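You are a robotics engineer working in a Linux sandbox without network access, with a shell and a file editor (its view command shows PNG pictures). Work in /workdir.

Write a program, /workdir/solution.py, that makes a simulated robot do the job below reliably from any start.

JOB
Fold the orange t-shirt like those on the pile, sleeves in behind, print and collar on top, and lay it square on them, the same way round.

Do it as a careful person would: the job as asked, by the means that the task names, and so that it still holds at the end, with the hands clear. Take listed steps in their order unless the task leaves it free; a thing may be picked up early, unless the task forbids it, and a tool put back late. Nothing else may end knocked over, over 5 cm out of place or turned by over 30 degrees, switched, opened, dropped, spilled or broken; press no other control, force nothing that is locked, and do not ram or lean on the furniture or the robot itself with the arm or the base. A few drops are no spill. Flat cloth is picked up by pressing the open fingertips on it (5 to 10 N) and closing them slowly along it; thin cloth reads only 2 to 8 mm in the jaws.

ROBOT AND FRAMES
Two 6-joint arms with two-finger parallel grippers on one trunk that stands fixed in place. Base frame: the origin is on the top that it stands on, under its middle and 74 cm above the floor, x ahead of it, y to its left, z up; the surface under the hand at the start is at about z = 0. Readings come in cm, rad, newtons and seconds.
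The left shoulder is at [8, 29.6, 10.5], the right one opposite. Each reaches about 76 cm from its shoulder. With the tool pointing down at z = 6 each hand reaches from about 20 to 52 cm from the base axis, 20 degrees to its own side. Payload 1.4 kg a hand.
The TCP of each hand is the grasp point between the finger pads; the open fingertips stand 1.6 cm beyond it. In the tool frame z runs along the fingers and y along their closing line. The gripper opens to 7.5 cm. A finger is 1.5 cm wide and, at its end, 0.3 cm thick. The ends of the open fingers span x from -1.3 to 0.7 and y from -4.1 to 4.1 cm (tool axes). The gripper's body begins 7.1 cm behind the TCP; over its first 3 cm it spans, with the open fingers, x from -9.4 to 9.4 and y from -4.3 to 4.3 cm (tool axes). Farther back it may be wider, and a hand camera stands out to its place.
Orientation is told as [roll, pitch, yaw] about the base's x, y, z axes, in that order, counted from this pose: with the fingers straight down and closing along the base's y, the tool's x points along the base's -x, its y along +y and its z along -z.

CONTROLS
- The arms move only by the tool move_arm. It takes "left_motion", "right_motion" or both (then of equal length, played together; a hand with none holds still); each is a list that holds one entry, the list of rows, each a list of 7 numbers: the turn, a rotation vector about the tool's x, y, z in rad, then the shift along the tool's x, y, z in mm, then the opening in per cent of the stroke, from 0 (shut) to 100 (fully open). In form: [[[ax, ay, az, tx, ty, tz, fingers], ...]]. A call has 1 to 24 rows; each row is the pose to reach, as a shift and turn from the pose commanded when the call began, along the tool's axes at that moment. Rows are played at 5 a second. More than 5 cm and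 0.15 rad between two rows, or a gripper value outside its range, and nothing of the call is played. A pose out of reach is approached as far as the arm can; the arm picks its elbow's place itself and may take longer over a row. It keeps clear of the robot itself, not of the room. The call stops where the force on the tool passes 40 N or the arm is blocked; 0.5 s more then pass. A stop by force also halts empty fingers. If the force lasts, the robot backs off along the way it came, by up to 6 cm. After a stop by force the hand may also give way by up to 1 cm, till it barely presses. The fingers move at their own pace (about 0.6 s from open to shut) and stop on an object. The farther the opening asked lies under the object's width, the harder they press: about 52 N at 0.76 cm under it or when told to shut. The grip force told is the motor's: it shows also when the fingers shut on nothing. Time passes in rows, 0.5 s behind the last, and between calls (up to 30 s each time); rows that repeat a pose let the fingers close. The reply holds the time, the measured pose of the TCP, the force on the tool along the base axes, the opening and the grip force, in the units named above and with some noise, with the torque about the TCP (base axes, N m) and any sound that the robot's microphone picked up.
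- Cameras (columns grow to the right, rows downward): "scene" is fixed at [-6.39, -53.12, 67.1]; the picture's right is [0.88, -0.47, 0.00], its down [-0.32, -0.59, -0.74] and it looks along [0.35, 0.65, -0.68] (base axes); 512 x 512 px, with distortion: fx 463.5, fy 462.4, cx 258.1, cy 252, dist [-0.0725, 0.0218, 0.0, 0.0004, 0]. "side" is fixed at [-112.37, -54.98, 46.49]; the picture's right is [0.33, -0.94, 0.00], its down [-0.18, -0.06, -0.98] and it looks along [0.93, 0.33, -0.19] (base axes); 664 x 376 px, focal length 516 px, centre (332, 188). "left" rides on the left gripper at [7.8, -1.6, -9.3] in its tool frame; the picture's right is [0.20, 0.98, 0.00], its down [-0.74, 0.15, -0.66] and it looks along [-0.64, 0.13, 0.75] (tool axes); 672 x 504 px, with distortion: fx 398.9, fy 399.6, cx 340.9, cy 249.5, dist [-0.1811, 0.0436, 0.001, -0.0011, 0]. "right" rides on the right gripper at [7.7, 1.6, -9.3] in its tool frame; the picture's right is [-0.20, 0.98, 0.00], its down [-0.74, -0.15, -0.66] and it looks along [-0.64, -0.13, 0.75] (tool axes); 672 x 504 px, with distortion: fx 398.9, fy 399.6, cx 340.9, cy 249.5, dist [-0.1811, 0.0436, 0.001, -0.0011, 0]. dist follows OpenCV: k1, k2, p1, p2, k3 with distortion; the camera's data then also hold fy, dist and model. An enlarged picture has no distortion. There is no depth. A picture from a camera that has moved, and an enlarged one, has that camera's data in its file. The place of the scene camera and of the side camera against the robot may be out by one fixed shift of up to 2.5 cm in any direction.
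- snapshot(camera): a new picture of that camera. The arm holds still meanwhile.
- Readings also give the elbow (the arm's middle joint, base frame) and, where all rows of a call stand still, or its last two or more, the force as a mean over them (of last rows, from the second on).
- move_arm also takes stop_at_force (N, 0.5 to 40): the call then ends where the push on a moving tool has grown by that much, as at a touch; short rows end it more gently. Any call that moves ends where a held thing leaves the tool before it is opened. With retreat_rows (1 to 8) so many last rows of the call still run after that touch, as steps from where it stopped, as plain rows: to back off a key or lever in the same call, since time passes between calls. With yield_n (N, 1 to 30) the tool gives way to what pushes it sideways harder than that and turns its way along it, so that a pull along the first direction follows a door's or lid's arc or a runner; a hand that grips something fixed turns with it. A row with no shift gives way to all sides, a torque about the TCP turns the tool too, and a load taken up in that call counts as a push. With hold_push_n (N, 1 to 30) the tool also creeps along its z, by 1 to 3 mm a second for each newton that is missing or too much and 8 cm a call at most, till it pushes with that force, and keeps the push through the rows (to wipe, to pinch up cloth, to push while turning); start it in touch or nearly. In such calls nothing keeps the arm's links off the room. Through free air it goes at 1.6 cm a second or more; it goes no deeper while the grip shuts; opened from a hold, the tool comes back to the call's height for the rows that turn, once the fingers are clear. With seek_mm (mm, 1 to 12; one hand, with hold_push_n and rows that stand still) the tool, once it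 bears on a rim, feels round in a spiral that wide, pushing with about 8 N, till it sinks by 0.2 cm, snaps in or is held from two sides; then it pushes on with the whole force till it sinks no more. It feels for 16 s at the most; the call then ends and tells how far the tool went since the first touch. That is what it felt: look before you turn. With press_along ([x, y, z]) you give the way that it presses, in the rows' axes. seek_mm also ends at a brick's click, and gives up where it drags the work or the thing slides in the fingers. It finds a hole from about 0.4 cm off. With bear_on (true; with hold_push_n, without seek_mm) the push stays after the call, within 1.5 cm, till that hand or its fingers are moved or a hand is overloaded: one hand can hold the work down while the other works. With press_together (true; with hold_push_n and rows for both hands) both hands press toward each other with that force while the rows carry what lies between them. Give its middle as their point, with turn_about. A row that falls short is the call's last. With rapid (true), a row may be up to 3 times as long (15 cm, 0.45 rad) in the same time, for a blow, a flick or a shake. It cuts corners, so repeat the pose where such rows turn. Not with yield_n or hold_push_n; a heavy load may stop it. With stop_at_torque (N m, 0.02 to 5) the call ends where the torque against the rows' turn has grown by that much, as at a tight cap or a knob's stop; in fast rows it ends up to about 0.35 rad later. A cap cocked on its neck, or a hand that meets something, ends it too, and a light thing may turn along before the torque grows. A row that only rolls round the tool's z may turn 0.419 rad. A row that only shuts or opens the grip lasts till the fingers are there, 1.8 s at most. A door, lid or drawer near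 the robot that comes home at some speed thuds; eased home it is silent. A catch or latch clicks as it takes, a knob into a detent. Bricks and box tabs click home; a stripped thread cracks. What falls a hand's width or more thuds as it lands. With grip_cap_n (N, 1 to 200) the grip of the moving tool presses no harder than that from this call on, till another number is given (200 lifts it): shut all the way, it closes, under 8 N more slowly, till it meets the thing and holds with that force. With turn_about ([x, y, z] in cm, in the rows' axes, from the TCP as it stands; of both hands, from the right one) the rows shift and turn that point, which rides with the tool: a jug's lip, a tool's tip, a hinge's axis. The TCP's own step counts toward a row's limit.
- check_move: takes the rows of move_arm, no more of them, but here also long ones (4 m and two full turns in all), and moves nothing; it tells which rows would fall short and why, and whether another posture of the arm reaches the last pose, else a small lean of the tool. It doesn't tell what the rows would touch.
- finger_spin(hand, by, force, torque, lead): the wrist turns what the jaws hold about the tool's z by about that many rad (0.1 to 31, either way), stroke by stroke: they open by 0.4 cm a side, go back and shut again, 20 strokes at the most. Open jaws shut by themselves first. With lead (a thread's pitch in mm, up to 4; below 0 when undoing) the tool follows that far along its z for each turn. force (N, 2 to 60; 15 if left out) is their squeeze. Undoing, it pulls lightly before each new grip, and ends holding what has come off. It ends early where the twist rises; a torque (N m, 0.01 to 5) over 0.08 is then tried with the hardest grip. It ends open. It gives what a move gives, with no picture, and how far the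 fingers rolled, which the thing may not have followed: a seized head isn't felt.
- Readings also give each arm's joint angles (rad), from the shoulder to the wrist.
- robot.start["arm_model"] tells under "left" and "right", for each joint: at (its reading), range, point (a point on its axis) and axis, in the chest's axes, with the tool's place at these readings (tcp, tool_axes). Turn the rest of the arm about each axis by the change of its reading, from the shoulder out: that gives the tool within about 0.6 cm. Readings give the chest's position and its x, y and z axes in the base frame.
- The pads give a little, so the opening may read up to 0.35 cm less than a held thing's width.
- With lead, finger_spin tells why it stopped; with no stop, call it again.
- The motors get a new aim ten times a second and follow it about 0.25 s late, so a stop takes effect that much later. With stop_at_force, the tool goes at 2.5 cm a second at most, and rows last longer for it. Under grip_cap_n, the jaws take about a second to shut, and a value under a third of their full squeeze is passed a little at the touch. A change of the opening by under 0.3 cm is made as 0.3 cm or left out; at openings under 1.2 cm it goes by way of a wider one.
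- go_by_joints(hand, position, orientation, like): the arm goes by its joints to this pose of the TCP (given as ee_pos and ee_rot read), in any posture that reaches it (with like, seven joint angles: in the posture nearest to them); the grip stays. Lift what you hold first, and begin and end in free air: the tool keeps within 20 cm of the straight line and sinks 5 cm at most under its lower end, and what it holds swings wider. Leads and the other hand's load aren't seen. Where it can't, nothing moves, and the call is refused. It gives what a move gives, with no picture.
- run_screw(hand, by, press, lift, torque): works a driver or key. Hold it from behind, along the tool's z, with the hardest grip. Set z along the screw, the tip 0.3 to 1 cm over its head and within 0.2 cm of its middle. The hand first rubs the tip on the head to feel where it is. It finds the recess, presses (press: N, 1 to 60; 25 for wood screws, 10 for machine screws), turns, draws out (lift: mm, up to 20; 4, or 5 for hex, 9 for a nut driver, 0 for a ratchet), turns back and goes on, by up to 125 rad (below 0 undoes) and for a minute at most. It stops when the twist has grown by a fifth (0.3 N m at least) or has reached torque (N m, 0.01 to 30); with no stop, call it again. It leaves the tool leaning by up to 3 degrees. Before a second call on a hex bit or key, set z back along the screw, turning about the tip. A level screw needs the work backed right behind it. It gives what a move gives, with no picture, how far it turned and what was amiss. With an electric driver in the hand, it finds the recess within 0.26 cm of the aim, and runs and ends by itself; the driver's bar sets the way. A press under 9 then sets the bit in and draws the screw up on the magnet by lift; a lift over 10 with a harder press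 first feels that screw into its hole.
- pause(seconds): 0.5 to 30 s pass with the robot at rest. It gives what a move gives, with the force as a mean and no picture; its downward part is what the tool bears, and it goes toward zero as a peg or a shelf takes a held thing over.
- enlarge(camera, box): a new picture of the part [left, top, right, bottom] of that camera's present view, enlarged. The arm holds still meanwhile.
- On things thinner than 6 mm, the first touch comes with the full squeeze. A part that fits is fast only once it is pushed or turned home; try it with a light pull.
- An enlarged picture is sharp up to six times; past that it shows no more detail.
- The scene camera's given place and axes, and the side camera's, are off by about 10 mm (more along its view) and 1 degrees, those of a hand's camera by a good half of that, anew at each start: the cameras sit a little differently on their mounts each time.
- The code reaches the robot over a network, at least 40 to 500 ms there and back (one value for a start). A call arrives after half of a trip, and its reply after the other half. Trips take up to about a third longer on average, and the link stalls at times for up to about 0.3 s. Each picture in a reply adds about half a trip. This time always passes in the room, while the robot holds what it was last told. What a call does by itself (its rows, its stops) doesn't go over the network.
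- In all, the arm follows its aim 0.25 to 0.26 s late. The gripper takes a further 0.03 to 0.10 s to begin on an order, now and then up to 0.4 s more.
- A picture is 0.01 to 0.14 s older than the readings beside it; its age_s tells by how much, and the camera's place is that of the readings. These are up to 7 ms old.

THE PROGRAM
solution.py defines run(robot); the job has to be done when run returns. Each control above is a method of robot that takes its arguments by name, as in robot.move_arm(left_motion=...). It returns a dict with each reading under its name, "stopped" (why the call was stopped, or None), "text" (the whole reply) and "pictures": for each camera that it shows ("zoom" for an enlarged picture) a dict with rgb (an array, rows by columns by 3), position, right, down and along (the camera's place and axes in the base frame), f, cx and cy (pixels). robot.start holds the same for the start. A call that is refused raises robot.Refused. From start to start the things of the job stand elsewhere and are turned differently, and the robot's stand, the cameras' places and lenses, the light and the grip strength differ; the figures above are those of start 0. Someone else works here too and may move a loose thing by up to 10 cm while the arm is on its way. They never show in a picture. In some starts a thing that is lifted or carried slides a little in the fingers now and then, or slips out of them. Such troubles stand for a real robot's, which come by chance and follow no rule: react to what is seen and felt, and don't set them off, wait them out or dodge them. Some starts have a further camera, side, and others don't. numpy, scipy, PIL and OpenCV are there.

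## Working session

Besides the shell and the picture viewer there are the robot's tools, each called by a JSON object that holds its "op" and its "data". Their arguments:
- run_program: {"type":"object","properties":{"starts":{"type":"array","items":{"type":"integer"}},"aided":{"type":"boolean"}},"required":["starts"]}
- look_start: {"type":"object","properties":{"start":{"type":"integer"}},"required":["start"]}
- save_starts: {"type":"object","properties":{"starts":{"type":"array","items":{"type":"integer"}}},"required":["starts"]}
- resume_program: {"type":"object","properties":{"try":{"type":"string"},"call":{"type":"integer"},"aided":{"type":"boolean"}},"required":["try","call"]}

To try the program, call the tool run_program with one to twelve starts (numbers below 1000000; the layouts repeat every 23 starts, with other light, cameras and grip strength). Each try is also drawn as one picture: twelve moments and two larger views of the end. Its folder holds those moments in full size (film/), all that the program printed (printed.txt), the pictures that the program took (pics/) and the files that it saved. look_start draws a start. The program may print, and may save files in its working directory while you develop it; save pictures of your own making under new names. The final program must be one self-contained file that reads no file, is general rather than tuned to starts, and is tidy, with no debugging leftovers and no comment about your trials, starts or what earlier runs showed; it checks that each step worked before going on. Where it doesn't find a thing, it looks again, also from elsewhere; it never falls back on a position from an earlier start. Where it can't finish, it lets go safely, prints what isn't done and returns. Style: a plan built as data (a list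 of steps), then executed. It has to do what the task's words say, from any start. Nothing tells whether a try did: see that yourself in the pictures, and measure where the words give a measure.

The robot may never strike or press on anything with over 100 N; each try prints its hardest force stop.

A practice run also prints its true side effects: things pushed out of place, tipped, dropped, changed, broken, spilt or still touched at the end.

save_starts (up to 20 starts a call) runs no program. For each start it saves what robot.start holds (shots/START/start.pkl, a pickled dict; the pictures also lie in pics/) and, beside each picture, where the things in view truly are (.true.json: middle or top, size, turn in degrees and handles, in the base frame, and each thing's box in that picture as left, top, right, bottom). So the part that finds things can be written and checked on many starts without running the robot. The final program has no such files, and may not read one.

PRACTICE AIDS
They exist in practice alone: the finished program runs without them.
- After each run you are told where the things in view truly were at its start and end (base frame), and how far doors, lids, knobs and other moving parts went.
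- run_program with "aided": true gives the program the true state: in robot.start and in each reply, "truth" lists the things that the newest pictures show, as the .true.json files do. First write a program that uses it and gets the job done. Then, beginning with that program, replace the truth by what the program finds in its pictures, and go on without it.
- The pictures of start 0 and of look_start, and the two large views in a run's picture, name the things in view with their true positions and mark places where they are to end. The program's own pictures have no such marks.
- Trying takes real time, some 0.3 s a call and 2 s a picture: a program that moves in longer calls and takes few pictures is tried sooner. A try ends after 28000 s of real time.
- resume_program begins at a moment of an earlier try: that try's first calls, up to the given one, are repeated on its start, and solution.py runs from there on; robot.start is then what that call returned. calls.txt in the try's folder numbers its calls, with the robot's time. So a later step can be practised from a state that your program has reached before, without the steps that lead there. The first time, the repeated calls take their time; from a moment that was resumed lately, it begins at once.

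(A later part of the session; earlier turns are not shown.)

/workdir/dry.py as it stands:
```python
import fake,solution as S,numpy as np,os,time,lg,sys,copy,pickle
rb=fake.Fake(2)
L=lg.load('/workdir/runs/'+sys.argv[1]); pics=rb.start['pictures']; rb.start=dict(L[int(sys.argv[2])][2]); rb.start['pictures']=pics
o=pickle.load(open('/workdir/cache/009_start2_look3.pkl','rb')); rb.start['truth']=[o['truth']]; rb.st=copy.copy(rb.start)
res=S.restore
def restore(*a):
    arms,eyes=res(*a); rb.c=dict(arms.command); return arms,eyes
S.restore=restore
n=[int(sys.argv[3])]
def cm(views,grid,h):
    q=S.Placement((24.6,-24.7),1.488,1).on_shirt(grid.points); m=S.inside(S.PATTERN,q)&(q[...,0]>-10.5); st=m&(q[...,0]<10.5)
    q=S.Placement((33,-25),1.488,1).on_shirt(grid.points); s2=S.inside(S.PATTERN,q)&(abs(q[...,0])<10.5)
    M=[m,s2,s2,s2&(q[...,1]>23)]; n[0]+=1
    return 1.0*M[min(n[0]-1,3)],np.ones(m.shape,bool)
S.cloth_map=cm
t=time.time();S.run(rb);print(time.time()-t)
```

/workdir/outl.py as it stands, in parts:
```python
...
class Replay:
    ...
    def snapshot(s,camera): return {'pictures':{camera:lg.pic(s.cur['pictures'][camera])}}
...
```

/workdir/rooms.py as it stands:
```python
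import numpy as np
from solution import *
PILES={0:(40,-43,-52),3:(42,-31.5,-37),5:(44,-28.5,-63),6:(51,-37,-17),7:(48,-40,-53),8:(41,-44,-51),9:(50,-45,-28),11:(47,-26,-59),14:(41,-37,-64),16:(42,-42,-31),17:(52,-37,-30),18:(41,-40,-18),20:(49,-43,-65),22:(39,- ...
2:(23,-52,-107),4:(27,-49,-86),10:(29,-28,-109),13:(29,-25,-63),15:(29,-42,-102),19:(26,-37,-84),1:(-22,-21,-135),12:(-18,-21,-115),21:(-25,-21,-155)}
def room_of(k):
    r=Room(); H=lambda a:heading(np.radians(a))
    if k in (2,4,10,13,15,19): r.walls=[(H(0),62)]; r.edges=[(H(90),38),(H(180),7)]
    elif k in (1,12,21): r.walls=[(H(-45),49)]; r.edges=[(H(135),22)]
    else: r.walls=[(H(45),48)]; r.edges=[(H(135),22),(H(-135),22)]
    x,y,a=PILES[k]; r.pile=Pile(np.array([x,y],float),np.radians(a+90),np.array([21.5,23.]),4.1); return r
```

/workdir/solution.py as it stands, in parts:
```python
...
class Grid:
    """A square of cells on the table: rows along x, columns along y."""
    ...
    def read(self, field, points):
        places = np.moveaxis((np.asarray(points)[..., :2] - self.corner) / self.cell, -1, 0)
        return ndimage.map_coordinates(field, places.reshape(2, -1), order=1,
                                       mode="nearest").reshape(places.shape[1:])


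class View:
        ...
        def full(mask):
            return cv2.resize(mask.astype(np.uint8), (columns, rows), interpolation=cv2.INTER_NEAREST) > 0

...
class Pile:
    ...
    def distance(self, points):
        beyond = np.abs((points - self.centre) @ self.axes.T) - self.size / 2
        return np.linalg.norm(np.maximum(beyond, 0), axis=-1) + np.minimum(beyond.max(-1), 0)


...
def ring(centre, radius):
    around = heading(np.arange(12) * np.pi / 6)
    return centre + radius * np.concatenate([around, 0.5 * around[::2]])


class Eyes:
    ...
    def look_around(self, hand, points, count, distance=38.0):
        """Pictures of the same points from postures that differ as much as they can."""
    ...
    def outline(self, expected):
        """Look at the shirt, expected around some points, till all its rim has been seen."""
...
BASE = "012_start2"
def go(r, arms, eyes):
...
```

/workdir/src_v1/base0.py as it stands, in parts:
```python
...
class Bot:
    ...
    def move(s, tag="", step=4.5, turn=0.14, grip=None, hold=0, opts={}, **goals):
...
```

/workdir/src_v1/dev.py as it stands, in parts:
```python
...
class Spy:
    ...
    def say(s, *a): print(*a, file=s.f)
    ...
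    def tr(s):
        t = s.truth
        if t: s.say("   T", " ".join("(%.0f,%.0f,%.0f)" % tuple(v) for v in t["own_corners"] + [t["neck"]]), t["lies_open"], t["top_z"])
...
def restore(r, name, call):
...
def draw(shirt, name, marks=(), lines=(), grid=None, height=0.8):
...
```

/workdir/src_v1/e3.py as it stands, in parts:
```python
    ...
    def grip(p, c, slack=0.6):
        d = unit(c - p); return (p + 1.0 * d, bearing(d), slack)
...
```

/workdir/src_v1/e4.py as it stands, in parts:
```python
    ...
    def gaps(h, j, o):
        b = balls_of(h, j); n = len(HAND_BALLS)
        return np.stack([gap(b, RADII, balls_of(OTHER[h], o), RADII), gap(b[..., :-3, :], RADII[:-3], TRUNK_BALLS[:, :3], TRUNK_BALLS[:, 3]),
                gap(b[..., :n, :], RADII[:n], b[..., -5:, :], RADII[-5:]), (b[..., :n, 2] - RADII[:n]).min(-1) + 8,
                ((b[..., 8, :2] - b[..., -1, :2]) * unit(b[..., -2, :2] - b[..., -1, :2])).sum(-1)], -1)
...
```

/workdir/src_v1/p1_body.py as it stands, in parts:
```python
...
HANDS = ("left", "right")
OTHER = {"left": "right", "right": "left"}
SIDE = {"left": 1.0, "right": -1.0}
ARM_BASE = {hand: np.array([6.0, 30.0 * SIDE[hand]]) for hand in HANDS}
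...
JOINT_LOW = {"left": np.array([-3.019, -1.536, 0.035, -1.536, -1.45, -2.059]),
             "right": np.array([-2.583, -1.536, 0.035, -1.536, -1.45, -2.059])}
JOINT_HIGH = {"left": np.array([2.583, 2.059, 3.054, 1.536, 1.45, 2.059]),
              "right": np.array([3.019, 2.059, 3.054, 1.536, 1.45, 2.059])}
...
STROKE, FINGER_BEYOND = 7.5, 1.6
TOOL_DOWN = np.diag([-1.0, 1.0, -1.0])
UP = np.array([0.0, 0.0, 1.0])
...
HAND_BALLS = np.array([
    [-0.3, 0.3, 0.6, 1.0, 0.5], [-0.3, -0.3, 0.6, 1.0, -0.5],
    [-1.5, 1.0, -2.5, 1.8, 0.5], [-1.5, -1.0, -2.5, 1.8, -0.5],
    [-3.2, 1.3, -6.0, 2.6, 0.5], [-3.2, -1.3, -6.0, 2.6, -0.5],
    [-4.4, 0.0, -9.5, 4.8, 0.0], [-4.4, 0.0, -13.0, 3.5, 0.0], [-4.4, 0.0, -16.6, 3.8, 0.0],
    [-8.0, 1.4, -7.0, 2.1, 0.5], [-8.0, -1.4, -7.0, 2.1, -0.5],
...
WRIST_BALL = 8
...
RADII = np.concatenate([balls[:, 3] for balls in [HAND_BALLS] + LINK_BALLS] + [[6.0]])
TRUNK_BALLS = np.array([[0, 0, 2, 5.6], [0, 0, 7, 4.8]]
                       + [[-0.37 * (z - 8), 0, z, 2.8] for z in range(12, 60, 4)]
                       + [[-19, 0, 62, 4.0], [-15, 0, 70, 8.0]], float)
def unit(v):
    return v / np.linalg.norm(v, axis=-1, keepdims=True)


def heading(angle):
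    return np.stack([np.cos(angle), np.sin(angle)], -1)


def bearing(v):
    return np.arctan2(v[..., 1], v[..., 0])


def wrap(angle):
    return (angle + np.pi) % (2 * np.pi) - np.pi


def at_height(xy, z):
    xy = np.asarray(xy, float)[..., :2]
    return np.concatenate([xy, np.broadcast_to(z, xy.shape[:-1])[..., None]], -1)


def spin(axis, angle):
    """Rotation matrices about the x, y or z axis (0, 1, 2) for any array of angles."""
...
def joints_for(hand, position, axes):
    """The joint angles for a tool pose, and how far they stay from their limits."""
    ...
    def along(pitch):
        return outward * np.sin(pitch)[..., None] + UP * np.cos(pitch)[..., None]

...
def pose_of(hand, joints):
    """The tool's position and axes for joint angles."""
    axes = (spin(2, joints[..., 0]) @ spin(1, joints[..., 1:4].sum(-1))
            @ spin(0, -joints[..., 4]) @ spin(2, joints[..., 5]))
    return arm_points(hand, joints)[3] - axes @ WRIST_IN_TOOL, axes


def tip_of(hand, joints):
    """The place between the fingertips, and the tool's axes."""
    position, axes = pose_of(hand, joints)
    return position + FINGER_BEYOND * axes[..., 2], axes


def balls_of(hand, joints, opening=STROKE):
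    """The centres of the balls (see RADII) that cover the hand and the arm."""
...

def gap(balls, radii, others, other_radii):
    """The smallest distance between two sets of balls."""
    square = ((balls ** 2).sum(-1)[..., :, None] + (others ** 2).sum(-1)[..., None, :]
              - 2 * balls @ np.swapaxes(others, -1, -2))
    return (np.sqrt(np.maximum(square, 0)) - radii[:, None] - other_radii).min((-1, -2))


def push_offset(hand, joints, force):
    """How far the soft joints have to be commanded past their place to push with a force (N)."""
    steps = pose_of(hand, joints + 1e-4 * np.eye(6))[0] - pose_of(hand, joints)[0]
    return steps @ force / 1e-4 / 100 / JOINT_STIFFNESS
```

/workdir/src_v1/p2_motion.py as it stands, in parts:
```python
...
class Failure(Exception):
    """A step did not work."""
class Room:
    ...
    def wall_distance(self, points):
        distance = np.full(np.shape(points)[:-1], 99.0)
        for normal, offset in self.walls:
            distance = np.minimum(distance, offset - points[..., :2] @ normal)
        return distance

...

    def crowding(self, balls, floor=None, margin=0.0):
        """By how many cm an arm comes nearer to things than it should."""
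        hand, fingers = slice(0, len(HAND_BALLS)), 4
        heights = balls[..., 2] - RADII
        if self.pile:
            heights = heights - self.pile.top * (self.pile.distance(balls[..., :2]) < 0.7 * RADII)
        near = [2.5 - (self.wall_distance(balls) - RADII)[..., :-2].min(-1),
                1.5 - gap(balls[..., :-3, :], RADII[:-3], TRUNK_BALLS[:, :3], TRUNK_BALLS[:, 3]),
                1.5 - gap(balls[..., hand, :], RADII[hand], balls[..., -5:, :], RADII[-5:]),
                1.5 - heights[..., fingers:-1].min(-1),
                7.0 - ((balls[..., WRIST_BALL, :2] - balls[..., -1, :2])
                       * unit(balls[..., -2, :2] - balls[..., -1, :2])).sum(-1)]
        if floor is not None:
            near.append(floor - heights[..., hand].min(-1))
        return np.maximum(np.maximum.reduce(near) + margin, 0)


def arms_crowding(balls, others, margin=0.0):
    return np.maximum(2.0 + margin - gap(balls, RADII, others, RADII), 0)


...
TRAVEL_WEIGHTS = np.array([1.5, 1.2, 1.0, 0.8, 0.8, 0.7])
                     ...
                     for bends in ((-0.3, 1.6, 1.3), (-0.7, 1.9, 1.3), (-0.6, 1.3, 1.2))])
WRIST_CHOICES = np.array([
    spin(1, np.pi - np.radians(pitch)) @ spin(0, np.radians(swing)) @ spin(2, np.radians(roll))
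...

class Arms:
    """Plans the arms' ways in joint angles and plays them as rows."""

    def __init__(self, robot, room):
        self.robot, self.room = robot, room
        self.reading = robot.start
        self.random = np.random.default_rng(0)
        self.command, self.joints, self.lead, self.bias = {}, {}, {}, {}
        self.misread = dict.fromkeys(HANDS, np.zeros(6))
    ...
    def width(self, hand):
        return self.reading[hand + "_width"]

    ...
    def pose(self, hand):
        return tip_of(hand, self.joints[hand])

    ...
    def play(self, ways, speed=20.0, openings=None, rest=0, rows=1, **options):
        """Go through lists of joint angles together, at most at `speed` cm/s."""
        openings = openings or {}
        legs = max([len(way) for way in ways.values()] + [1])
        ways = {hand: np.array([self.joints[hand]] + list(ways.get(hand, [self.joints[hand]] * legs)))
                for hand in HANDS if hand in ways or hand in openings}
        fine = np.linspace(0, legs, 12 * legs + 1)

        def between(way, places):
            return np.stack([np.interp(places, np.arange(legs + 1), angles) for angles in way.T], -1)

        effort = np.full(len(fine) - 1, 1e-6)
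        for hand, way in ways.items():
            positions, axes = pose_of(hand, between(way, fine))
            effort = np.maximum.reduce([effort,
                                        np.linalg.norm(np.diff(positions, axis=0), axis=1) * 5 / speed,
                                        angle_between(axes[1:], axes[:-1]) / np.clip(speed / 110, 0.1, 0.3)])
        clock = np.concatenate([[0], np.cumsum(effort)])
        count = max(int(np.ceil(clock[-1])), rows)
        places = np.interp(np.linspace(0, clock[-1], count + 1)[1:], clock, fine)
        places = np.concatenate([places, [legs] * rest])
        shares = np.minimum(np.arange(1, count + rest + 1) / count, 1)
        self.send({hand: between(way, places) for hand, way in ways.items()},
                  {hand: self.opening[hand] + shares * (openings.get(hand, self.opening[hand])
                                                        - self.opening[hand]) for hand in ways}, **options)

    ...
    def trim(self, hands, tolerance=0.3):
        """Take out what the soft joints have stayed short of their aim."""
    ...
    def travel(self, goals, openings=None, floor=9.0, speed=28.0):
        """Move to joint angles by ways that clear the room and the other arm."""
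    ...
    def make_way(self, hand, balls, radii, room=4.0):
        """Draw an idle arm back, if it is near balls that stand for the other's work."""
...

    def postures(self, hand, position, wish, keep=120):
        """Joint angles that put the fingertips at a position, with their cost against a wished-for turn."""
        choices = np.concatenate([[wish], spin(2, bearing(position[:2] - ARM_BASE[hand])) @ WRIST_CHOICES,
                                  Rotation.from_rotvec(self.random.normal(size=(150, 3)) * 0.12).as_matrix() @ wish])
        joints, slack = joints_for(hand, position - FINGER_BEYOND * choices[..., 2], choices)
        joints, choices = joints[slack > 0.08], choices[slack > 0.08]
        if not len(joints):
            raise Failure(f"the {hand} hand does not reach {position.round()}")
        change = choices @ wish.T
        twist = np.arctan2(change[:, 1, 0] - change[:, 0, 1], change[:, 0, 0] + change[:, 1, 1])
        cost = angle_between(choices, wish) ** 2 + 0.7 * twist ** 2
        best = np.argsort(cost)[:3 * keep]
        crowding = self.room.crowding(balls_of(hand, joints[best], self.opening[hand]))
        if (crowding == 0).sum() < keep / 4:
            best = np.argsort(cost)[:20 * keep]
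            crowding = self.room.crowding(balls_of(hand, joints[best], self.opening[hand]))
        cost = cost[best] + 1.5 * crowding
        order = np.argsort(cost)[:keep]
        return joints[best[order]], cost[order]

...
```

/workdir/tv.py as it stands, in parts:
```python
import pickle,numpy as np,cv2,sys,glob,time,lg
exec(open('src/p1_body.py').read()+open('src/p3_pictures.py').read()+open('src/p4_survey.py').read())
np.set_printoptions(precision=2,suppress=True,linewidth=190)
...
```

View /workdir/v/m.png

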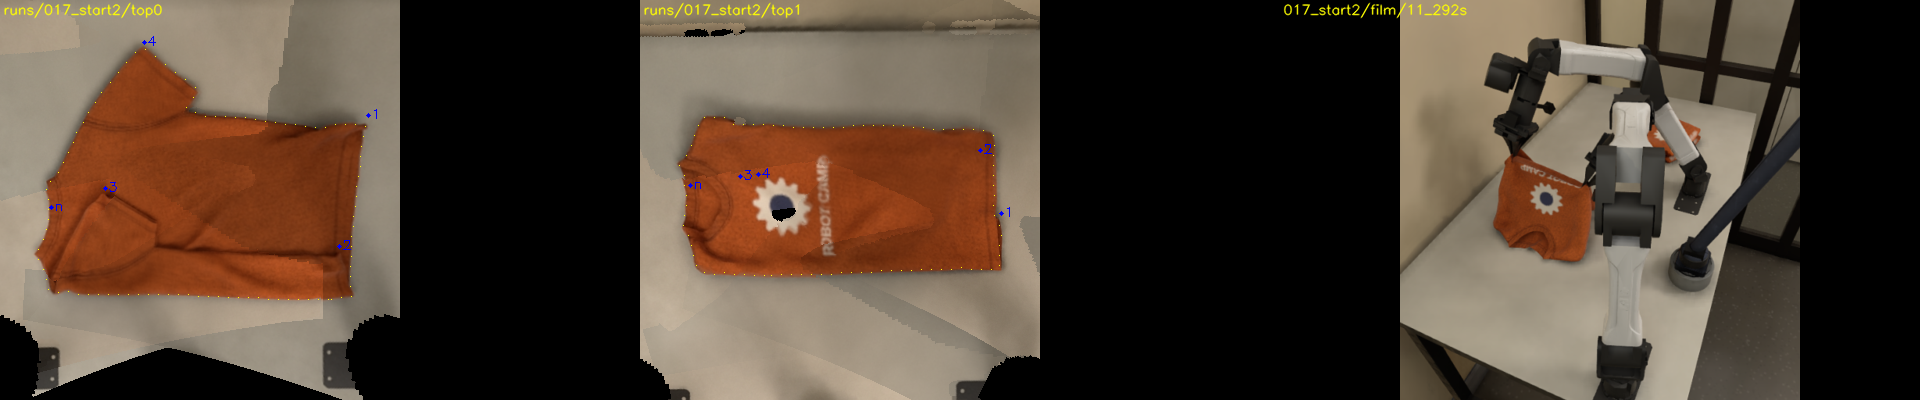

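```bash
cd /workdir && python3 - <<'EOF'
s=open('src/p1_body.py').read()
a=s.index("def gap("); b=s.index("def push_offset")
s=s[:a]+'''def gaps(balls, radii, others, other_radii):
    """How far each ball is from the nearest of some others."""
    square = ((balls ** 2).sum(-1)[..., :, None] + (others ** 2).sum(-1)[..., None, :]
              - 2 * balls @ np.swapaxes(others, -1, -2))
    return (np.sqrt(np.abs(square)) - other_radii).min(-1) - radii


def gap(balls, radii, others, other_radii):
    return gaps(balls, radii, others, other_radii).min(-1)


'''+s[b:]
open('src/p1_body.py','w').write(s)

s=open('src/p2_motion.py').read()
a=s.index("    def crowding(self"); b=s.index("def arms_crowding")
s=s[:a]+'''    def leeway(self, balls, floor=-9.0):
        """By how many cm the parts of an arm could still come nearer to things."""
        hand, fingers = slice(0, len(HAND_BALLS)), 4
        heights = balls[..., 2] - RADII
        if self.pile:
            heights = heights - self.pile.top * np.clip(1.5 - self.pile.distance(balls[..., :2]) / RADII, 0, 1)
        outward = unit(balls[..., -2, :2] - balls[..., -1, :2])
        return np.concatenate([
            (self.wall_distance(balls) - RADII)[..., :-2] - 2.5,
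            gaps(balls[..., :-3, :], RADII[:-3], TRUNK_BALLS[:, :3], TRUNK_BALLS[:, 3]) - 1.5,
            gaps(balls[..., hand, :], RADII[hand], balls[..., -5:, :], RADII[-5:]) - 2.0,
            heights[..., fingers:-1] - 1.5, heights[..., hand] - floor,
            ((balls[..., WRIST_BALL, :2] - balls[..., -1, :2]) * outward).sum(-1, keepdims=True) - 7.0], -1)

    def crowding(self, balls, floor=-9.0, margin=0.0):
        """By how many cm an arm comes nearer to things than it should."""
        return np.maximum(margin - self.leeway(balls, floor).min(-1), 0)


'''+s[b:]
s=s.replace('''        effort = np.full(len(fine) - 1, 1e-6)
''','''        effort, speed = np.full(len(fine) - 1, 1e-6), np.repeat(np.broadcast_to(speed, legs), 12)
''')
s=s.replace('''at most at `speed` cm/s."""''','''at one speed (cm/s) or at one for each leg."""''')
a=s.index("WRIST_CHOICES"); b=s.index("class Arms")
s=s[:a]+"\n\n"+s[b:]
s=s[:s.index("\n    def postures(")]
open('src/p2_motion.py','w').write(s)
EOF
cat > src/p7_grip.py <<'EOF'


# ---------------------------------------------------------------- handling cloth

def stop(place, height, turn=0.0, lean=(0.0, 0.0), give=0.3, speed=15.0):
    """A point on the fingertips' path.

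    The tool has turned about the vertical by `turn` and its fingers lean by the level vector `lean`.
    The hands may stray by about `give` cm together, and they get there at `speed` cm/s."""
    return np.array([*place[:2], height, turn, *lean, give, speed])


def upright(axes):
    """The tool's axes with the fingers swung straight down."""
    swing = unit(np.cross(axes[:, 2], -UP) + 1e-9) * np.arccos(np.clip(-axes[2, 2], -1, 1))
    return Rotation.from_rotvec(swing).as_matrix() @ axes


def soft_excess(value, width):
    return width * np.logaddexp(0, value / width)


class Route:
    """Joint angles that take one or both hands along paths of stops, clear of the room and each other."""

    def __init__(self, room, paths, starts, axes):
        self.room, self.hands = room, list(paths)
        stops = np.stack([[stop(tip[:2], tip[2])] + list(paths[hand])
                          for hand in paths for tip in tip_of(hand, starts[hand])[:1]], 1)
        steps = np.diff(stops, axis=0)
        counts = np.maximum(np.linalg.norm(steps[..., :3], axis=-1) / 6, np.abs(steps[..., 3]) / 0.3).max(1).astype(int) + 1
        stages = np.array([start + step * (index + 1) / count
                           for start, step, count in zip(stops, steps, counts) for index in range(count)])
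        self.aims, self.speeds = stages[..., :3], np.repeat(stops[1:, 0, 7], counts)
        self.give = np.minimum(stages[:, 0, 6:7], [99.0, 99.0, 1.5])
        leans = Rotation.from_rotvec(np.cross(at_height(stages[..., 4:6], 0.0), UP).reshape(-1, 3)).as_matrix()
        self.wishes = leans.reshape(len(stages), -1, 3, 3) @ spin(2, stages[..., 3]) @ [axes[hand] for hand in paths]
        first = np.array([starts[hand] for hand in paths])
        yaws = np.unwrap(bearing(np.concatenate([stops[:1], stages])[..., :2] - [ARM_BASE[hand] for hand in paths]), axis=0)
        joints = np.tile(first, (len(stages), 1, 1))
        joints[..., 0] += yaws[1:] - yaws[0]
        joints[..., 5] = np.clip(joints[..., 5] + yaws[1:] - yaws[0] - stages[..., 3], -1.9, 1.9)
        joints = self.improve(first, joints)
        self.ways = {hand: joints[:, index] for index, hand in enumerate(paths)}
        position, turn, leeway = self.measure(joints)
        self.cost = (self.misfits(joints) ** 2).sum(-1).mean() / 10
        self.possible = leeway.min() > -0.8 and np.abs(position).max() < 3.5

    def measure(self, joints):
        """For each stage: the misses in position and in turn, both weighted, and the leeways in cm."""
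        tips, balls, turn, leeway = [], [], [], []
        for index, hand in enumerate(self.hands):
            own = joints[..., index, :]
            tip, axes = tip_of(hand, own)
            tips.append(tip)
            balls.append(balls_of(hand, own, 1.0))
            turn += [3.0 * (axes - self.wishes[:, index])[..., 1], 2.0 * (axes - self.wishes[:, index])[..., 2]]
            leeway += [self.room.leeway(balls[-1]),
                       50 * (np.minimum(own - JOINT_LOW[hand] - [0, 0, 0.4, 0, 0, 0], JOINT_HIGH[hand] - own) - 0.07)]
        misses = [tip - self.aims[:, index] for index, tip in enumerate(tips)]
        position = [miss / self.give for miss in misses]
        if len(tips) == 2:
            span = np.linalg.norm(self.aims[:, 0] - self.aims[:, 1], axis=-1)
            position += [(misses[0] - misses[1]) / self.give,
                         (np.linalg.norm(tips[0] - tips[1], axis=-1) - span)[..., None] / 0.2]
            leeway += [gaps(own, RADII, other, RADII) - 2.0 for own, other in (balls, balls[::-1])]
        return [np.concatenate(part, -1) for part in (position, turn, leeway)]

    def misfits(self, joints):
        position, turn, leeway = self.measure(joints)
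        return np.concatenate([position, turn, 2.0 * soft_excess(0.7 - leeway, 0.6)], -1)

    def improve(self, first, joints):
        """Damped Gauss-Newton steps on the misfits and on the joints' motion from stage to stage."""
        count, size = len(joints), first.size
        probes = 1e-4 * np.eye(size + 1, size, -1).reshape(-1, 1, *first.shape)
        weights = np.tile(4.0 * TRAVEL_WEIGHTS, len(first))
        motion = np.kron(np.eye(count) - np.eye(count, k=-1), np.diag(weights))
        for damping in np.geomspace(10, 300, 28):
            misfits = self.misfits(joints + probes)
            slopes = np.swapaxes(misfits[1:] - misfits[0], 0, 1) / 1e-4
            moved = (np.diff(joints, axis=0, prepend=first[None]).reshape(count, size) * weights).ravel()
            matrix = linalg.block_diag(*(slopes @ np.swapaxes(slopes, 1, 2) + damping * np.eye(size)))
            step = np.linalg.solve(matrix + motion.T @ motion, (slopes @ misfits[0][..., None]).ravel() + moved @ motion)
            step = step.reshape(joints.shape)
            joints = joints - step / np.maximum(np.abs(step).max(-1, keepdims=True) * np.sqrt(damping), 1)
        return joints


class Grip:
    """A pinch at the cloth's edge that takes in `bite` cm of it, and the path to take it along."""

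    def __init__(self, edge, inward, path, bite=2.8, slack=0.3, opening=4.0, height=0.0):
        self.inward, self.path, self.slack, self.opening, self.height = unit(inward), path, slack, opening, height
        self.point = edge + (bite - opening / 2) * self.inward

    def postures(self, hand, room, half_turn):
        """Ways to set both fingertips down, as joint angles high, low, down and shut, with their costs."""
        turns, leans = (values.ravel() for values in np.meshgrid(np.linspace(-1, 1, 5), np.radians(np.arange(-48, 49, 8))))
        yaws = bearing(self.inward) + turns * self.slack + (half_turn - 0.5) * np.pi
        axes = (spin(2, yaws) @ spin(1, leans) @ TOOL_DOWN)[:, None]
        tips = at_height(self.point + np.outer([0, 0, 0.35 * self.opening], self.inward), self.height + np.array([4.0, 0, 0]))
        joints, slack = joints_for(hand, tips - FINGER_BEYOND * axes[..., 2], axes)
        good = slack.min(1) > 0.07
        joints = np.clip([[2.2, -1.2, 0], *np.eye(3)] @ joints[good], JOINT_LOW[hand] + 0.07, JOINT_HIGH[hand] - 0.07)
        crowding = room.crowding(balls_of(hand, joints[:, ::2], self.opening)).max(-1, initial=0)
        path = np.array([stop(self.point, 0.0)] + self.path)
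        yaws = np.unwrap(bearing(path[:, :2] - ARM_BASE[hand]))
        rolls = joints[:, 2, 5:] + yaws - yaws[0] - path[:, 3]
        cost = (2.0 * leans[good] ** 2 + 0.4 * turns[good] ** 2 + 1.5 * crowding
                + (0.05 * rolls ** 2 + 2.0 * np.maximum(np.abs(rolls) - 1.6, 0) ** 2).max(1, initial=0))
        return joints[crowding < 0.8], cost[crowding < 0.8]


def pinch_choices(room, grips):
    """For grips given by hand, the best postures for each way round of the tools, as (cost, postures by hand)."""
    for pair in itertools.product(*([grip.postures(hand, room, half) for half in (0, 1)] for hand, grip in grips.items())):
        ways, costs = zip(*pair)
        cost = costs[0]
        if len(grips) == 2:
            first, second = (balls_of(hand, way[:, ::2], grips[hand].opening) for hand, way in zip(grips, ways))
            crowding = arms_crowding(first[:, None], second[None], 4.0).max(-1, initial=0)
            cost = np.where(crowding < 4.0, costs[0][:, None] + costs[1] + 0.15 * crowding, np.inf)
        if np.isfinite(cost).any():
            picks = np.unravel_index(cost.argmin(), cost.shape)
            yield cost.min(), {hand: way[pick] for hand, way, pick in zip(grips, ways, picks)}


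class Move:
    """The best way to take one of several sets of grips, each given by hand, along their paths."""

    def __init__(self, room, options, tries=4):
        choices = sorted(((cost, postures, grips) for grips in options for cost, postures in pinch_choices(room, grips)),
                         key=lambda choice: choice[0])
        self.cost = np.inf
        for cost, postures, grips in choices[:tries]:
            if np.isfinite(self.cost) and cost > choices[0][0] + 0.4:
                break
            route = Route(room, {hand: grip.path for hand, grip in grips.items()},
                          {hand: way[3] + (way[1] - way[2]) / 2 for hand, way in postures.items()},
                          {hand: upright(pose_of(hand, way[3])[1]) for hand, way in postures.items()})
            if route.possible and cost + route.cost < self.cost:
                self.cost, self.grips, self.postures, self.route = cost + route.cost, grips, postures, route
        if not np.isfinite(self.cost):
            raise Failure("the arms do not reach or have no room for the move")
EOF
cat > src/e_common.py <<'EOF'

def snap(arms, *cams):
    for c in cams:
        if c in arms.robot.start["pictures"]: arms.robot.snapshot(camera=c)
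def pinch(arms, move, force=4.0):
    grips, ways = move.grips, move.postures
    for h in grips:
        if len(grips) == 1: arms.make_way(OTHER[h], balls_of(h, np.array([*ways[h], arms.joints[h], *move.route.ways[h]])), RADII, 10)
    arms.travel({h: w[0] for h, w in ways.items()}, {h: g.opening for h, g in grips.items()})
    arms.play({h: [w[1]] for h, w in ways.items()}); arms.trim(grips)
    arms.play({h: [w[2], w[2] + push_offset(h, w[2], -force * UP)] for h, w in ways.items()}, 8.0)
    snap(arms, *grips)
    arms.play({h: [w[3] + push_offset(h, w[3], -(force + 2) * UP)] for h, w in ways.items()}, openings=dict.fromkeys(grips, 0.0), rows=7)
    arms.play({h: [w[3], w[3] + (w[1] - w[2]) / 2] for h, w in ways.items()})
    snap(arms, *grips)
    if min(arms.width(h) for h in grips) < 0.08: raise Failure("empty")
def follow(arms, route, parts=1):
    for I in np.array_split(np.arange(len(route.speeds)), parts):
        arms.play({h: w[I] for h, w in route.ways.items()}, route.speeds[I])
        if parts > 1: snap(arms, "scene")
def release(arms, hands, op=2.5):
    snap(arms, *hands)
    arms.play({}, openings=dict.fromkeys(hands, op), rows=1)
    P = {h: arms.pose(h) for h in hands}
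    follow(arms, Route(arms.room, {h: [stop(q, q[2], give=g, speed=12) for q, g in ((p - 4 * R[:, 2], .5), (p - 5 * R[:, 2] + 4 * UP, 2))] for h, (p, R) in P.items()}, arms.joints, {h: R for h, (p, R) in P.items()}))
def rectangle(s, along):
    pts = s.grid.points[s.mask]; a = bearing(along) + np.radians(np.arange(-20, 20, 0.5))
    lo, hi = np.percentile(pts @ heading(np.r_[a - np.pi / 2, a]).T, [2, 98], axis=0).reshape(2, 2, -1)
    i = (hi - lo).prod(0).argmin(); ax = heading(np.array([a[i] - np.pi / 2, a[i]]))
    return (lo + hi)[:, i] / 2 @ ax, ax, (hi - lo)[:, i] / 0.96
def variant():
    for i in range(99):
        try: os.mkdir("/tmp/var/%d" % i); return i
        except FileExistsError: pass
def run(robot):
    r = Spy(robot)
    try: go(r, *restore(r, BASE, 0))
    except Exception: r.say(traceback.format_exc()); print("failed")
def delivery(E, b0, fold, cb, top, via=()):
    m = (E["left"] + E["right"]) / 2; half = np.linalg.norm(E["left"] - E["right"]) / 2 - 1.3; turn = wrap(cb - b0); cd = heading(cb)
    S = [(m, 10, 0, 1.5, 12), (m, 22, 0, 4, 14), (m + 0.1 * (fold - m), 29, 0.2 * turn, 6, 14), *via, (fold + 22 * cd, 26 + top, turn, 1.5, 16), (fold + 22 * cd, 22 + top, turn, .5, 8), (fold + 10 * cd, 14 + top, turn, .5, 10), (fold + 3 * cd, 6.5 + top, turn, .4, 10), (fold, 2.2 + top, turn, .3, 8)]
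    return {h: Grip(E[h], heading(b0 - SIDE[h] * np.pi / 2), [stop(q + half * n, z, t, -0.5 * n, g, v) for q, z, t, g, v in S for n in [heading(b0 + t + SIDE[h] * np.pi / 2)]], slack=0.15) for h in HANDS}
EOF
cat src/p[1-9]*.py src/dev.py src/e_common.py > solution.py
cat > t11.py <<'EOF'
from rooms import *
import time,sys
np.set_printoptions(precision=1,suppress=True,linewidth=200)
def test(k,m,b0,rot=0,sh=0,lat=0,verbose=False):
    room=room_of(k); p=room.pile; E={h:np.array(m)+11*heading(b0+SIDE[h]*np.pi/2) for h in HANDS}
    G=delivery(E,b0,p.centre+(sh-11)*p.axes[1]-lat*p.axes[0],p.collar+rot,4.1); out=[]
    for c,P in sorted(pinch_choices(room,G),key=lambda x:x[0]):
        t=time.time(); r=Route(room,{h:g.path for h,g in G.items()},{h:w[3] for h,w in P.items()},{h:upright(pose_of(h,w[3])[1]) for h,w in P.items()})
        J=np.stack([r.ways[h] for h in HANDS],1); po,tu,le=r.measure(J)
        e=[np.linalg.norm(tip_of(h,r.ways[h][-1])[0]-r.aims[-1,i]) for i,h in enumerate(HANDS)]
        out.append('%s c%.1f+%.1f le%.1f po%.1f e%.1f dq%.1f'%('OK' if r.possible else '--',c,r.cost,le.min(),abs(po).max(),max(e),abs(np.diff(J,axis=0)).max()))
        if verbose: print(time.time()-t); print(np.c_[J.reshape(len(J),-1),le.min(1),abs(po).max(1),np.linalg.norm(tu,axis=1)]); verbose=False
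    print(k,' | '.join(out))
if __name__=='__main__':
    test(2,(36,-3),1.57,.3,2,3,True)
    for k in PILES:
        if k not in (1,12,21): test(k,(36,-3),1.57)
EOF
python3 t11.py
```

```text
0.3457350730895996
[[-1.   0.1  2.   0.5 -0.1  0.5  0.5  0.7  1.1  1.1  0.5 -0.9  3.3  0.   1.5]
 [-1.1  0.   1.9  0.6  0.1  0.5  0.4  0.7  1.   1.2  0.6 -0.9  2.2  0.1  2.1]
 [-1.2 -0.   1.9  0.7  0.2  0.6  0.4  0.7  0.9  1.3  0.7 -0.8  2.   0.1  2.1]
 [-1.2 -0.1  1.8  0.8  0.2  0.6  0.4  0.7  0.8  1.3  0.8 -0.7  2.3  0.1  2.3]
 [-1.2 -0.1  1.7  0.8  0.1  0.6  0.3  0.6  0.8  1.3  0.9 -0.7  3.2  0.2  2.4]
 [-1.2 -0.1  1.5  0.9  0.1  0.7  0.3  0.5  0.8  1.4  0.9 -0.6  3.2  0.1  2.3]
 [-1.2 -0.1  1.4  1.   0.   0.8  0.2  0.4  0.8  1.4  0.9 -0.5  2.3  0.2  2.3]
 [-1.1  0.   1.3  1.  -0.1  0.9  0.1  0.3  0.9  1.4  0.9 -0.5  1.9  0.2  2.2]
 [-1.1  0.2  1.1  1.  -0.1  1.  -0.1  0.2  1.   1.4  0.8 -0.5  1.8  0.2  2.3]
 [-1.1  0.3  1.   1.  -0.1  1.2 -0.2  0.1  1.1  1.4  0.8 -0.5  1.8  0.3  2.3]
 [-1.1  0.5  0.8  0.9 -0.2  1.3 -0.4  0.1  1.1  1.4  0.8 -0.6  1.8  0.3  2.5]
 [-1.1  0.6  0.7  0.9 -0.1  1.5 -0.6  0.1  1.1  1.4  0.8 -0.6  1.8  0.3  2.7]
 [-1.2  0.7  0.6  0.8 -0.1  1.6 -0.7  0.1  1.1  1.4  0.9 -0.6  2.   0.3  2.9]
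 [-1.2  0.8  0.6  0.6 -0.1  1.8 -0.9  0.2  1.1  1.4  0.9 -0.5  2.9  0.4  3.2]
 [-1.2  0.9  0.5  0.3 -0.1  1.9 -1.   0.2  1.   1.3  0.9 -0.5  1.7  0.6  3.5]
 [-1.2  1.   0.5  0.3 -0.1  1.9 -1.   0.3  1.1  1.3  0.9 -0.6  1.8  0.2  3.3]
 [-1.2  1.   0.5  0.5 -0.1  1.9 -1.1  0.3  1.2  1.4  0.9 -0.7  2.   0.1  2.9]
 [-1.3  1.   0.5  0.6 -0.1  1.8 -1.2  0.2  1.3  1.4  0.8 -0.8  2.   0.1  2.6]
 [-1.3  1.   0.6  0.7 -0.3  1.7 -1.2  0.2  1.4  1.4  0.7 -0.9  1.6  0.1  2.4]
 [-1.3  1.   0.6  0.7 -0.5  1.7 -1.3  0.2  1.5  1.4  0.6 -1.   1.6  0.1  2.1]
 [-1.2  1.1  0.6  0.7 -0.8  1.6 -1.3  0.2  1.6  1.4  0.5 -1.2  1.5  0.1  2.1]
 [-1.2  1.2  0.6  0.6 -1.   1.7 -1.4  0.3  1.6  1.4  0.4 -1.3  1.   0.2  2.3]]
2 OK c1.6+0.7 le1.0 po0.6 e0.1 dq0.3 | OK c2.1+0.6 le1.0 po0.6 e0.1 dq0.3
0 OK c1.2+0.8 le1.0 po0.4 e0.1 dq0.2 | OK c1.2+0.7 le1.2 po0.5 e0.0 dq0.2
3 OK c1.2+0.6 le0.9 po0.2 e0.1 dq0.2 | OK c1.2+0.5 le1.3 po0.4 e0.0 dq0.2
5 OK c1.5+0.4 le1.7 po0.3 e0.0 dq0.2 | OK c2.6+0.4 le1.4 po0.5 e0.0 dq0.2
6 -- c1.1+1.8 le-1.3 po8.0 e2.6 dq0.4 | -- c1.2+1.8 le-1.3 po7.9 e2.6 dq0.4
7 OK c1.2+0.8 le1.9 po0.4 e0.0 dq0.2 | OK c1.4+0.8 le1.3 po0.8 e0.0 dq0.2
8 OK c1.2+0.8 le1.1 po0.4 e0.1 dq0.2 | OK c1.2+0.7 le1.4 po0.5 e0.1 dq0.2
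9 -- c1.1+6.8 le-2.4 po20.7 e6.5 dq0.3 | -- c1.2+6.8 le-2.4 po20.7 e6.5 dq0.3
11 OK c1.5+0.5 le1.8 po0.3 e0.0 dq0.2 | OK c3.0+0.5 le1.4 po0.6 e0.0 dq0.2
14 OK c1.3+0.6 le1.7 po0.3 e0.0 dq0.2 | OK c1.9+0.5 le1.5 po0.5 e0.0 dq0.2
16 OK c1.1+1.0 le-0.3 po3.0 e1.0 dq0.4 | OK c1.2+1.1 le-0.3 po3.0 e1.0 dq0.4
17 OK c1.1+1.0 le0.5 po1.2 e0.4 dq0.4 | OK c1.2+1.0 le0.5 po1.1 e0.4 dq0.4
18 -- c1.0+2.4 le-5.2 po7.4 e2.5 dq0.3 | -- c1.3+1.5 le-0.9 po5.9 e1.9 dq1.4
20 OK c1.3+0.9 le1.4 po0.9 e0.0 dq0.3 | OK c1.8+0.9 le1.3 po1.1 e0.0 dq0.4
22 OK c1.2+0.6 le0.7 po0.2 e0.1 dq0.2 | OK c1.2+0.5 le0.9 po0.3 e0.1 dq0.2
2 -- c2.1+1.5 le0.3 po7.0 e0.1 dq0.3 | -- c2.7+1.4 le0.3 po7.0 e0.1 dq0.3
4 OK c1.5+0.8 le-0.3 po0.9 e0.4 dq0.3 | OK c1.8+0.8 le-0.2 po0.8 e0.3 dq0.3
10 OK c2.9+0.4 le0.5 po0.4 e0.1 dq0.2 | OK c6.0+0.7 le-0.4 po1.1 e0.4 dq0.5
13 OK c1.2+0.4 le1.6 po0.2 e0.0 dq0.2 | OK c2.6+0.4 le1.5 po0.2 e0.0 dq0.2
15 OK c2.1+0.5 le1.5 po0.6 e0.0 dq0.3 | OK c3.5+0.5 le1.6 po0.6 e0.0 dq0.3
19 OK c1.5+0.5 le0.6 po0.8 e0.3 dq0.2 | OK c2.4+0.5 le0.6 po0.6 e0.2 dq0.2
```

```bash
cd /workdir && python3 - <<'EOF'
s=open('src/e_common.py').read()
s=s.replace("(fold + 22 * cd, 26 + top, turn, 1.5, 16), (fold + 22 * cd, 22 + top, turn, .5, 8), (fold + 10 * cd, 14 + top, turn, .5, 10), (fold + 3 * cd, 6.5 + top, turn, .4, 10)","(fold + 23 * cd, 26 + top, turn, 1.5, 16), (fold + 19.5 * cd, 21.5 + top, turn, .5, 8), (fold + 10 * cd, 15 + top, turn, .5, 10), (fold + 3 * cd, 7.5 + top, turn, .4, 10)")
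open('src/e_common.py','w').write(s)
EOF
cat > src/e10.py <<'EOF'
BASE = "017_start2"
def go(r, arms, eyes):
    V = variant(); r.say("variant", V, time.ctime()); pile = arms.room.pile
    r.tag = "look0"; s = eyes.outline(np.array([[36 + x, y] for x in (-13, 0, 13) for y in np.linspace(-28, 23, 5)])); r.tag = "pile"
    keep = s.views; s.views = eyes.look_around("right", ring(pile.centre, 15.0), 2, 40.0); draw(s, "top8.png", grid=Grid(pile.centre, 20, 0.1), height=4.1); r.tag = "work"
    c, ax, size = rectangle(s, heading(1.57)); r.say("rect", c, np.degrees(bearing(ax[1])), size)
    def rim(p): return s.rim[np.linalg.norm(s.rim - p, axis=1).argmin()]
    top = ((s.rim - c) @ ax[1]).max()
    E = {h: rim(c + [-SIDE[h] * size[0] / 2, top - 24.5] @ ax) for h in HANDS}
    move = Move(arms.room, [delivery(E, bearing(ax[1]), pile.centre - 9 * pile.axes[1] - 4 * pile.axes[0], pile.collar + 0.2, 4.1)])
    pinch(arms, move); follow(arms, move.route, 6); r.tr(); release(arms, HANDS)
    r.tag = "after"; s.views = eyes.look_around("right", ring(pile.centre, 15.0), 2, 40.0); r.tr(); snap(arms, "scene")
    draw(s, "top9.png", grid=Grid(pile.centre, 20, 0.1), height=6)
EOF
cat src/p[1-9]*.py src/dev.py src/e_common.py src/e10.py > solution.py; mkdir -p /tmp/dry /tmp/var; cd /tmp/dry; rm -f log.pkl; START=2 python3 /workdir/dry.py 017_start2 34 1; tail -22 dev.txt | cut -c1-170; rm -rf /tmp/var/*
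```

```text
failed
0.7377994060516357
  File "/workdir/solution.py", line 1266, in go
    r.tag = "look0"; s = eyes.outline(np.array([[36 + x, y] for x in (-13, 0, 13) for y in np.linspace(-28, 23, 5)])); r.tag = "pile"
                         ~~~~~~~~~~~~^^^^^^^^^^^^^^^^^^^^^^^^^^^^^^^^^^^^^^^^^^^^^^^^^^^^^^^^^^^^^^^^^^^^^^^^^^^^^^^^
  File "/workdir/solution.py", line 859, in outline
    views += self.overlook(expected)
             ~~~~~~~~~~~~~^^^^^^^^^^
  File "/workdir/solution.py", line 852, in overlook
    self.arms.travel(min(plans, key=lambda plan: plan[0])[1], dict.fromkeys(HANDS, STROKE))
    ~~~~~~~~~~~~~~~~^^^^^^^^^^^^^^^^^^^^^^^^^^^^^^^^^^^^^^^^^^^^^^^^^^^^^^^^^^^^^^^^^^^^^^^
  File "/workdir/solution.py", line 374, in travel
    choices = [self.curves(hand, goals[hand], floor, spread)[:150 if len(goals) == 1 else 12] if hand in goals
               ~~~~~~~~~~~^^^^^^^^^^^^^^^^^^^^^^^^^^^^^^^^^^
  File "/workdir/solution.py", line 367, in curves
    crowding = self.room.crowding(balls, np.minimum(floor, low) - 2.0, 2.0)
  File "/workdir/solution.py", line 219, in crowding
    return np.maximum(margin - self.leeway(balls, floor).min(-1), 0)
                               ~~~~~~~~~~~^^^^^^^^^^^^^^
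  File "/workdir/solution.py", line 214, in leeway
    heights[..., fingers:-1] - 1.5, heights[..., hand] - floor,
                                    ~~~~~~~~~~~~~~~~~~~^~~~~~~
ValueError: operands could not be broadcast together with shapes (150,33,13) (150,33) 
```

```bash
cd /workdir && sed -i 's/heights\[..., hand\] - floor,/(heights[..., hand].min(-1) - floor)[..., None],/' src/p2_motion.py; cat src/p[1-9]*.py src/dev.py src/e_common.py src/e10.py > solution.py; cd /tmp/dry; rm -f log.pkl; START=2 python3 /workdir/dry.py 017_start2 34 1; grep -v snap dev.txt | tail -22 | cut -c1-150; rm -rf /tmp/var/*
```

```text
3.0176753997802734
rect [34.92486035 -1.92610466] 84.45437383553924 [20.97265738 46.28142435]
#11 work move real=2 t=285.8 L12(25.1,-1.8,8.5) e(0.3,-0.6,-0.5) F(0.9,-0.8,2.0) w4.0 R12(44.5,-2.5,8.7) e(0.6,1.6,-0.1) F(0.3,-0.5,4.4) w4.0 
#12 work move real=2 t=286.7 L2(25.5,-2.4,3.5) e(0.3,-0.5,-0.5) F(0.9,-0.8,2.0) w4.0 R2(44.4,-2.5,3.1) e(-0.0,1.2,-0.9) F(0.3,-0.5,4.4) w4.0 
#13 work move real=2 t=287.4 L1(25.3,-2.1,5.0) e(0.0,-0.3,1.0) F(0.9,-0.8,2.0) w4.0 R1(44.7,-4.7,4.4) e(0.3,-1.0,0.4) F(0.3,-0.5,4.4) w4.0 
#14 work move real=2 t=288.7 L4(24.3,0.1,-1.4) e(-0.3,0.6,-0.1) F(0.9,-0.8,2.0) w4.0 R4(44.3,-5.0,-1.4) e(0.5,-0.9,-0.0) F(0.3,-0.5,4.4) w4.0 
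#17 work move real=2 t=290.6 L7(25.9,-0.4,-1.2) e(0.3,-0.3,0.7) F(0.9,-0.8,2.0) w0.3 R7(42.6,-4.7,-1.2) e(0.5,-0.4,0.7) F(0.3,-0.5,4.4) w0.3 
#18 work move real=2 t=291.5 L2(26.8,-2.5,3.5) e(0.1,-0.5,1.4) F(0.9,-0.8,2.0) w0.3 R2(43.7,-3.8,3.4) e(0.5,-0.3,1.4) F(0.3,-0.5,4.4) w0.3 
#21 work move real=2 t=293.4 L7(25.2,-1.5,19.2) e(-0.2,0.2,1.2) F(0.9,-0.8,2.0) w0.3 R7(43.6,-4.3,19.3) e(-0.0,-0.6,1.4) F(0.3,-0.5,4.4) w0.3 
#23 work move real=2 t=295.3 L7(26.3,-7.1,29.8) e(-0.1,-0.1,0.8) F(0.9,-0.8,2.0) w0.3 R7(40.4,-16.6,28.9) e(-0.5,-1.0,-0.0) F(0.3,-0.5,4.4) w0.3 
#25 work move real=2 t=297.4 L8(33.7,-24.9,30.6) e(-0.3,-0.2,1.3) F(0.9,-0.8,2.0) w0.3 R8(38.8,-39.4,29.7) e(-0.6,-0.9,0.3) F(0.3,-0.5,4.4) w0.3 
#27 work move real=2 t=299.7 L9(35.5,-38.7,26.0) e(-0.7,-0.2,0.4) F(0.9,-0.8,2.0) w0.3 R9(33.3,-57.0,25.1) e(-1.0,-0.3,-0.5) F(0.3,-0.5,4.4) w0.3 
#29 work move real=2 t=302.0 L9(22.5,-36.8,14.7) e(-0.8,0.4,-0.6) F(0.9,-0.8,2.0) w0.3 R9(20.2,-55.3,15.5) e(-1.2,0.1,0.2) F(0.3,-0.5,4.4) w0.3 
#31 work move real=2 t=303.9 L7(17.0,-36.2,6.5) e(0.2,0.3,0.2) F(0.9,-0.8,2.0) w0.3 R7(13.9,-55.0,6.2) e(-1.0,-0.3,-0.1) F(0.3,-0.5,4.4) w0.3 
   T (29,-21,1) (53,-1,0) (44,32,1) (38,10,1) (35,26,0) 0.47 3.7
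#35 work move real=2 t=304.6 L1(17.0,-36.2,6.5) e(0.2,0.3,0.2) F(0.9,-0.8,2.0) w2.5 R1(13.9,-55.0,6.2) e(-1.0,-0.3,-0.1) F(0.3,-0.5,4.4) w2.5 
#36 work move real=2 t=305.9 L4(20.1,-33.1,14.5) e(0.1,0.4,2.1) F(0.9,-0.8,2.0) w2.5 R4(13.4,-56.6,15.6) e(-0.5,0.0,1.1) F(0.3,-0.5,4.4) w2.5 
#37 after move real=3 t=308.2 L9(14.8,6.9,23.9) e(-0.5,0.8,0.1) F(0.9,-0.8,2.0) w2.5 
#38 after move real=3 t=310.7 R10(24.9,-43.8,28.3) e(-0.5,-0.4,0.7) F(0.3,-0.5,4.4) w7.5 
#39 after paus real=3 t=310.7 
#41 after move real=3 t=315.0 R19(26.7,-52.0,31.8) e(-0.2,-0.4,1.0) F(0.3,-0.5,4.4) w7.5 
#42 after paus real=3 t=315.0 
   T (29,-21,1) (53,-1,0) (44,32,1) (38,10,1) (35,26,0) 0.47 3.7
```

{"op": "resume_program", "data": {"try": "017_start2", "call": 197, "aided": true}}

```text
start 2: the program ran to its end; ended at 346 s after 48 calls; force stops 0; side effects: none; picture: runs/020_start2/film.png
truly, at the start (base frame, cm): orange t-shirt middle [19.9, -1.0, 2.6], its own corners (two of the hem, then the upper outer ends) [[15.3, 0.6, 0.2], [20.7, -2.3, 2.7], [10.2, 7.0, 0.2], [17.8, -9.5, 0.1]], the middle of its top edge [27.0, 9.5, 0.3], 20% lying open; folded orange t-shirt middle [23.3, -51.9, 3.1], turned -107.0 degrees; folded orange t-shirt middle [23.2, -51.6, 1.0], turned -109.0 degrees
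truly, at the end (base frame, cm): orange t-shirt middle [24.8, -46.5, 4.1], its own corners (two of the hem, then the upper outer ends) [[33.8, -41.4, 0.3], [30.5, -56.8, 4.6], [32.5, -56.7, 4.2], [30.1, -36.9, 0.1]], the middle of its top edge [38.5, -46.6, 2.7], 36% lying open; folded orange t-shirt middle [23.3, -51.9, 3.1], turned -107.0 degrees; folded orange t-shirt middle [23.2, -51.6, 1.0], turned -109.0 degrees
```

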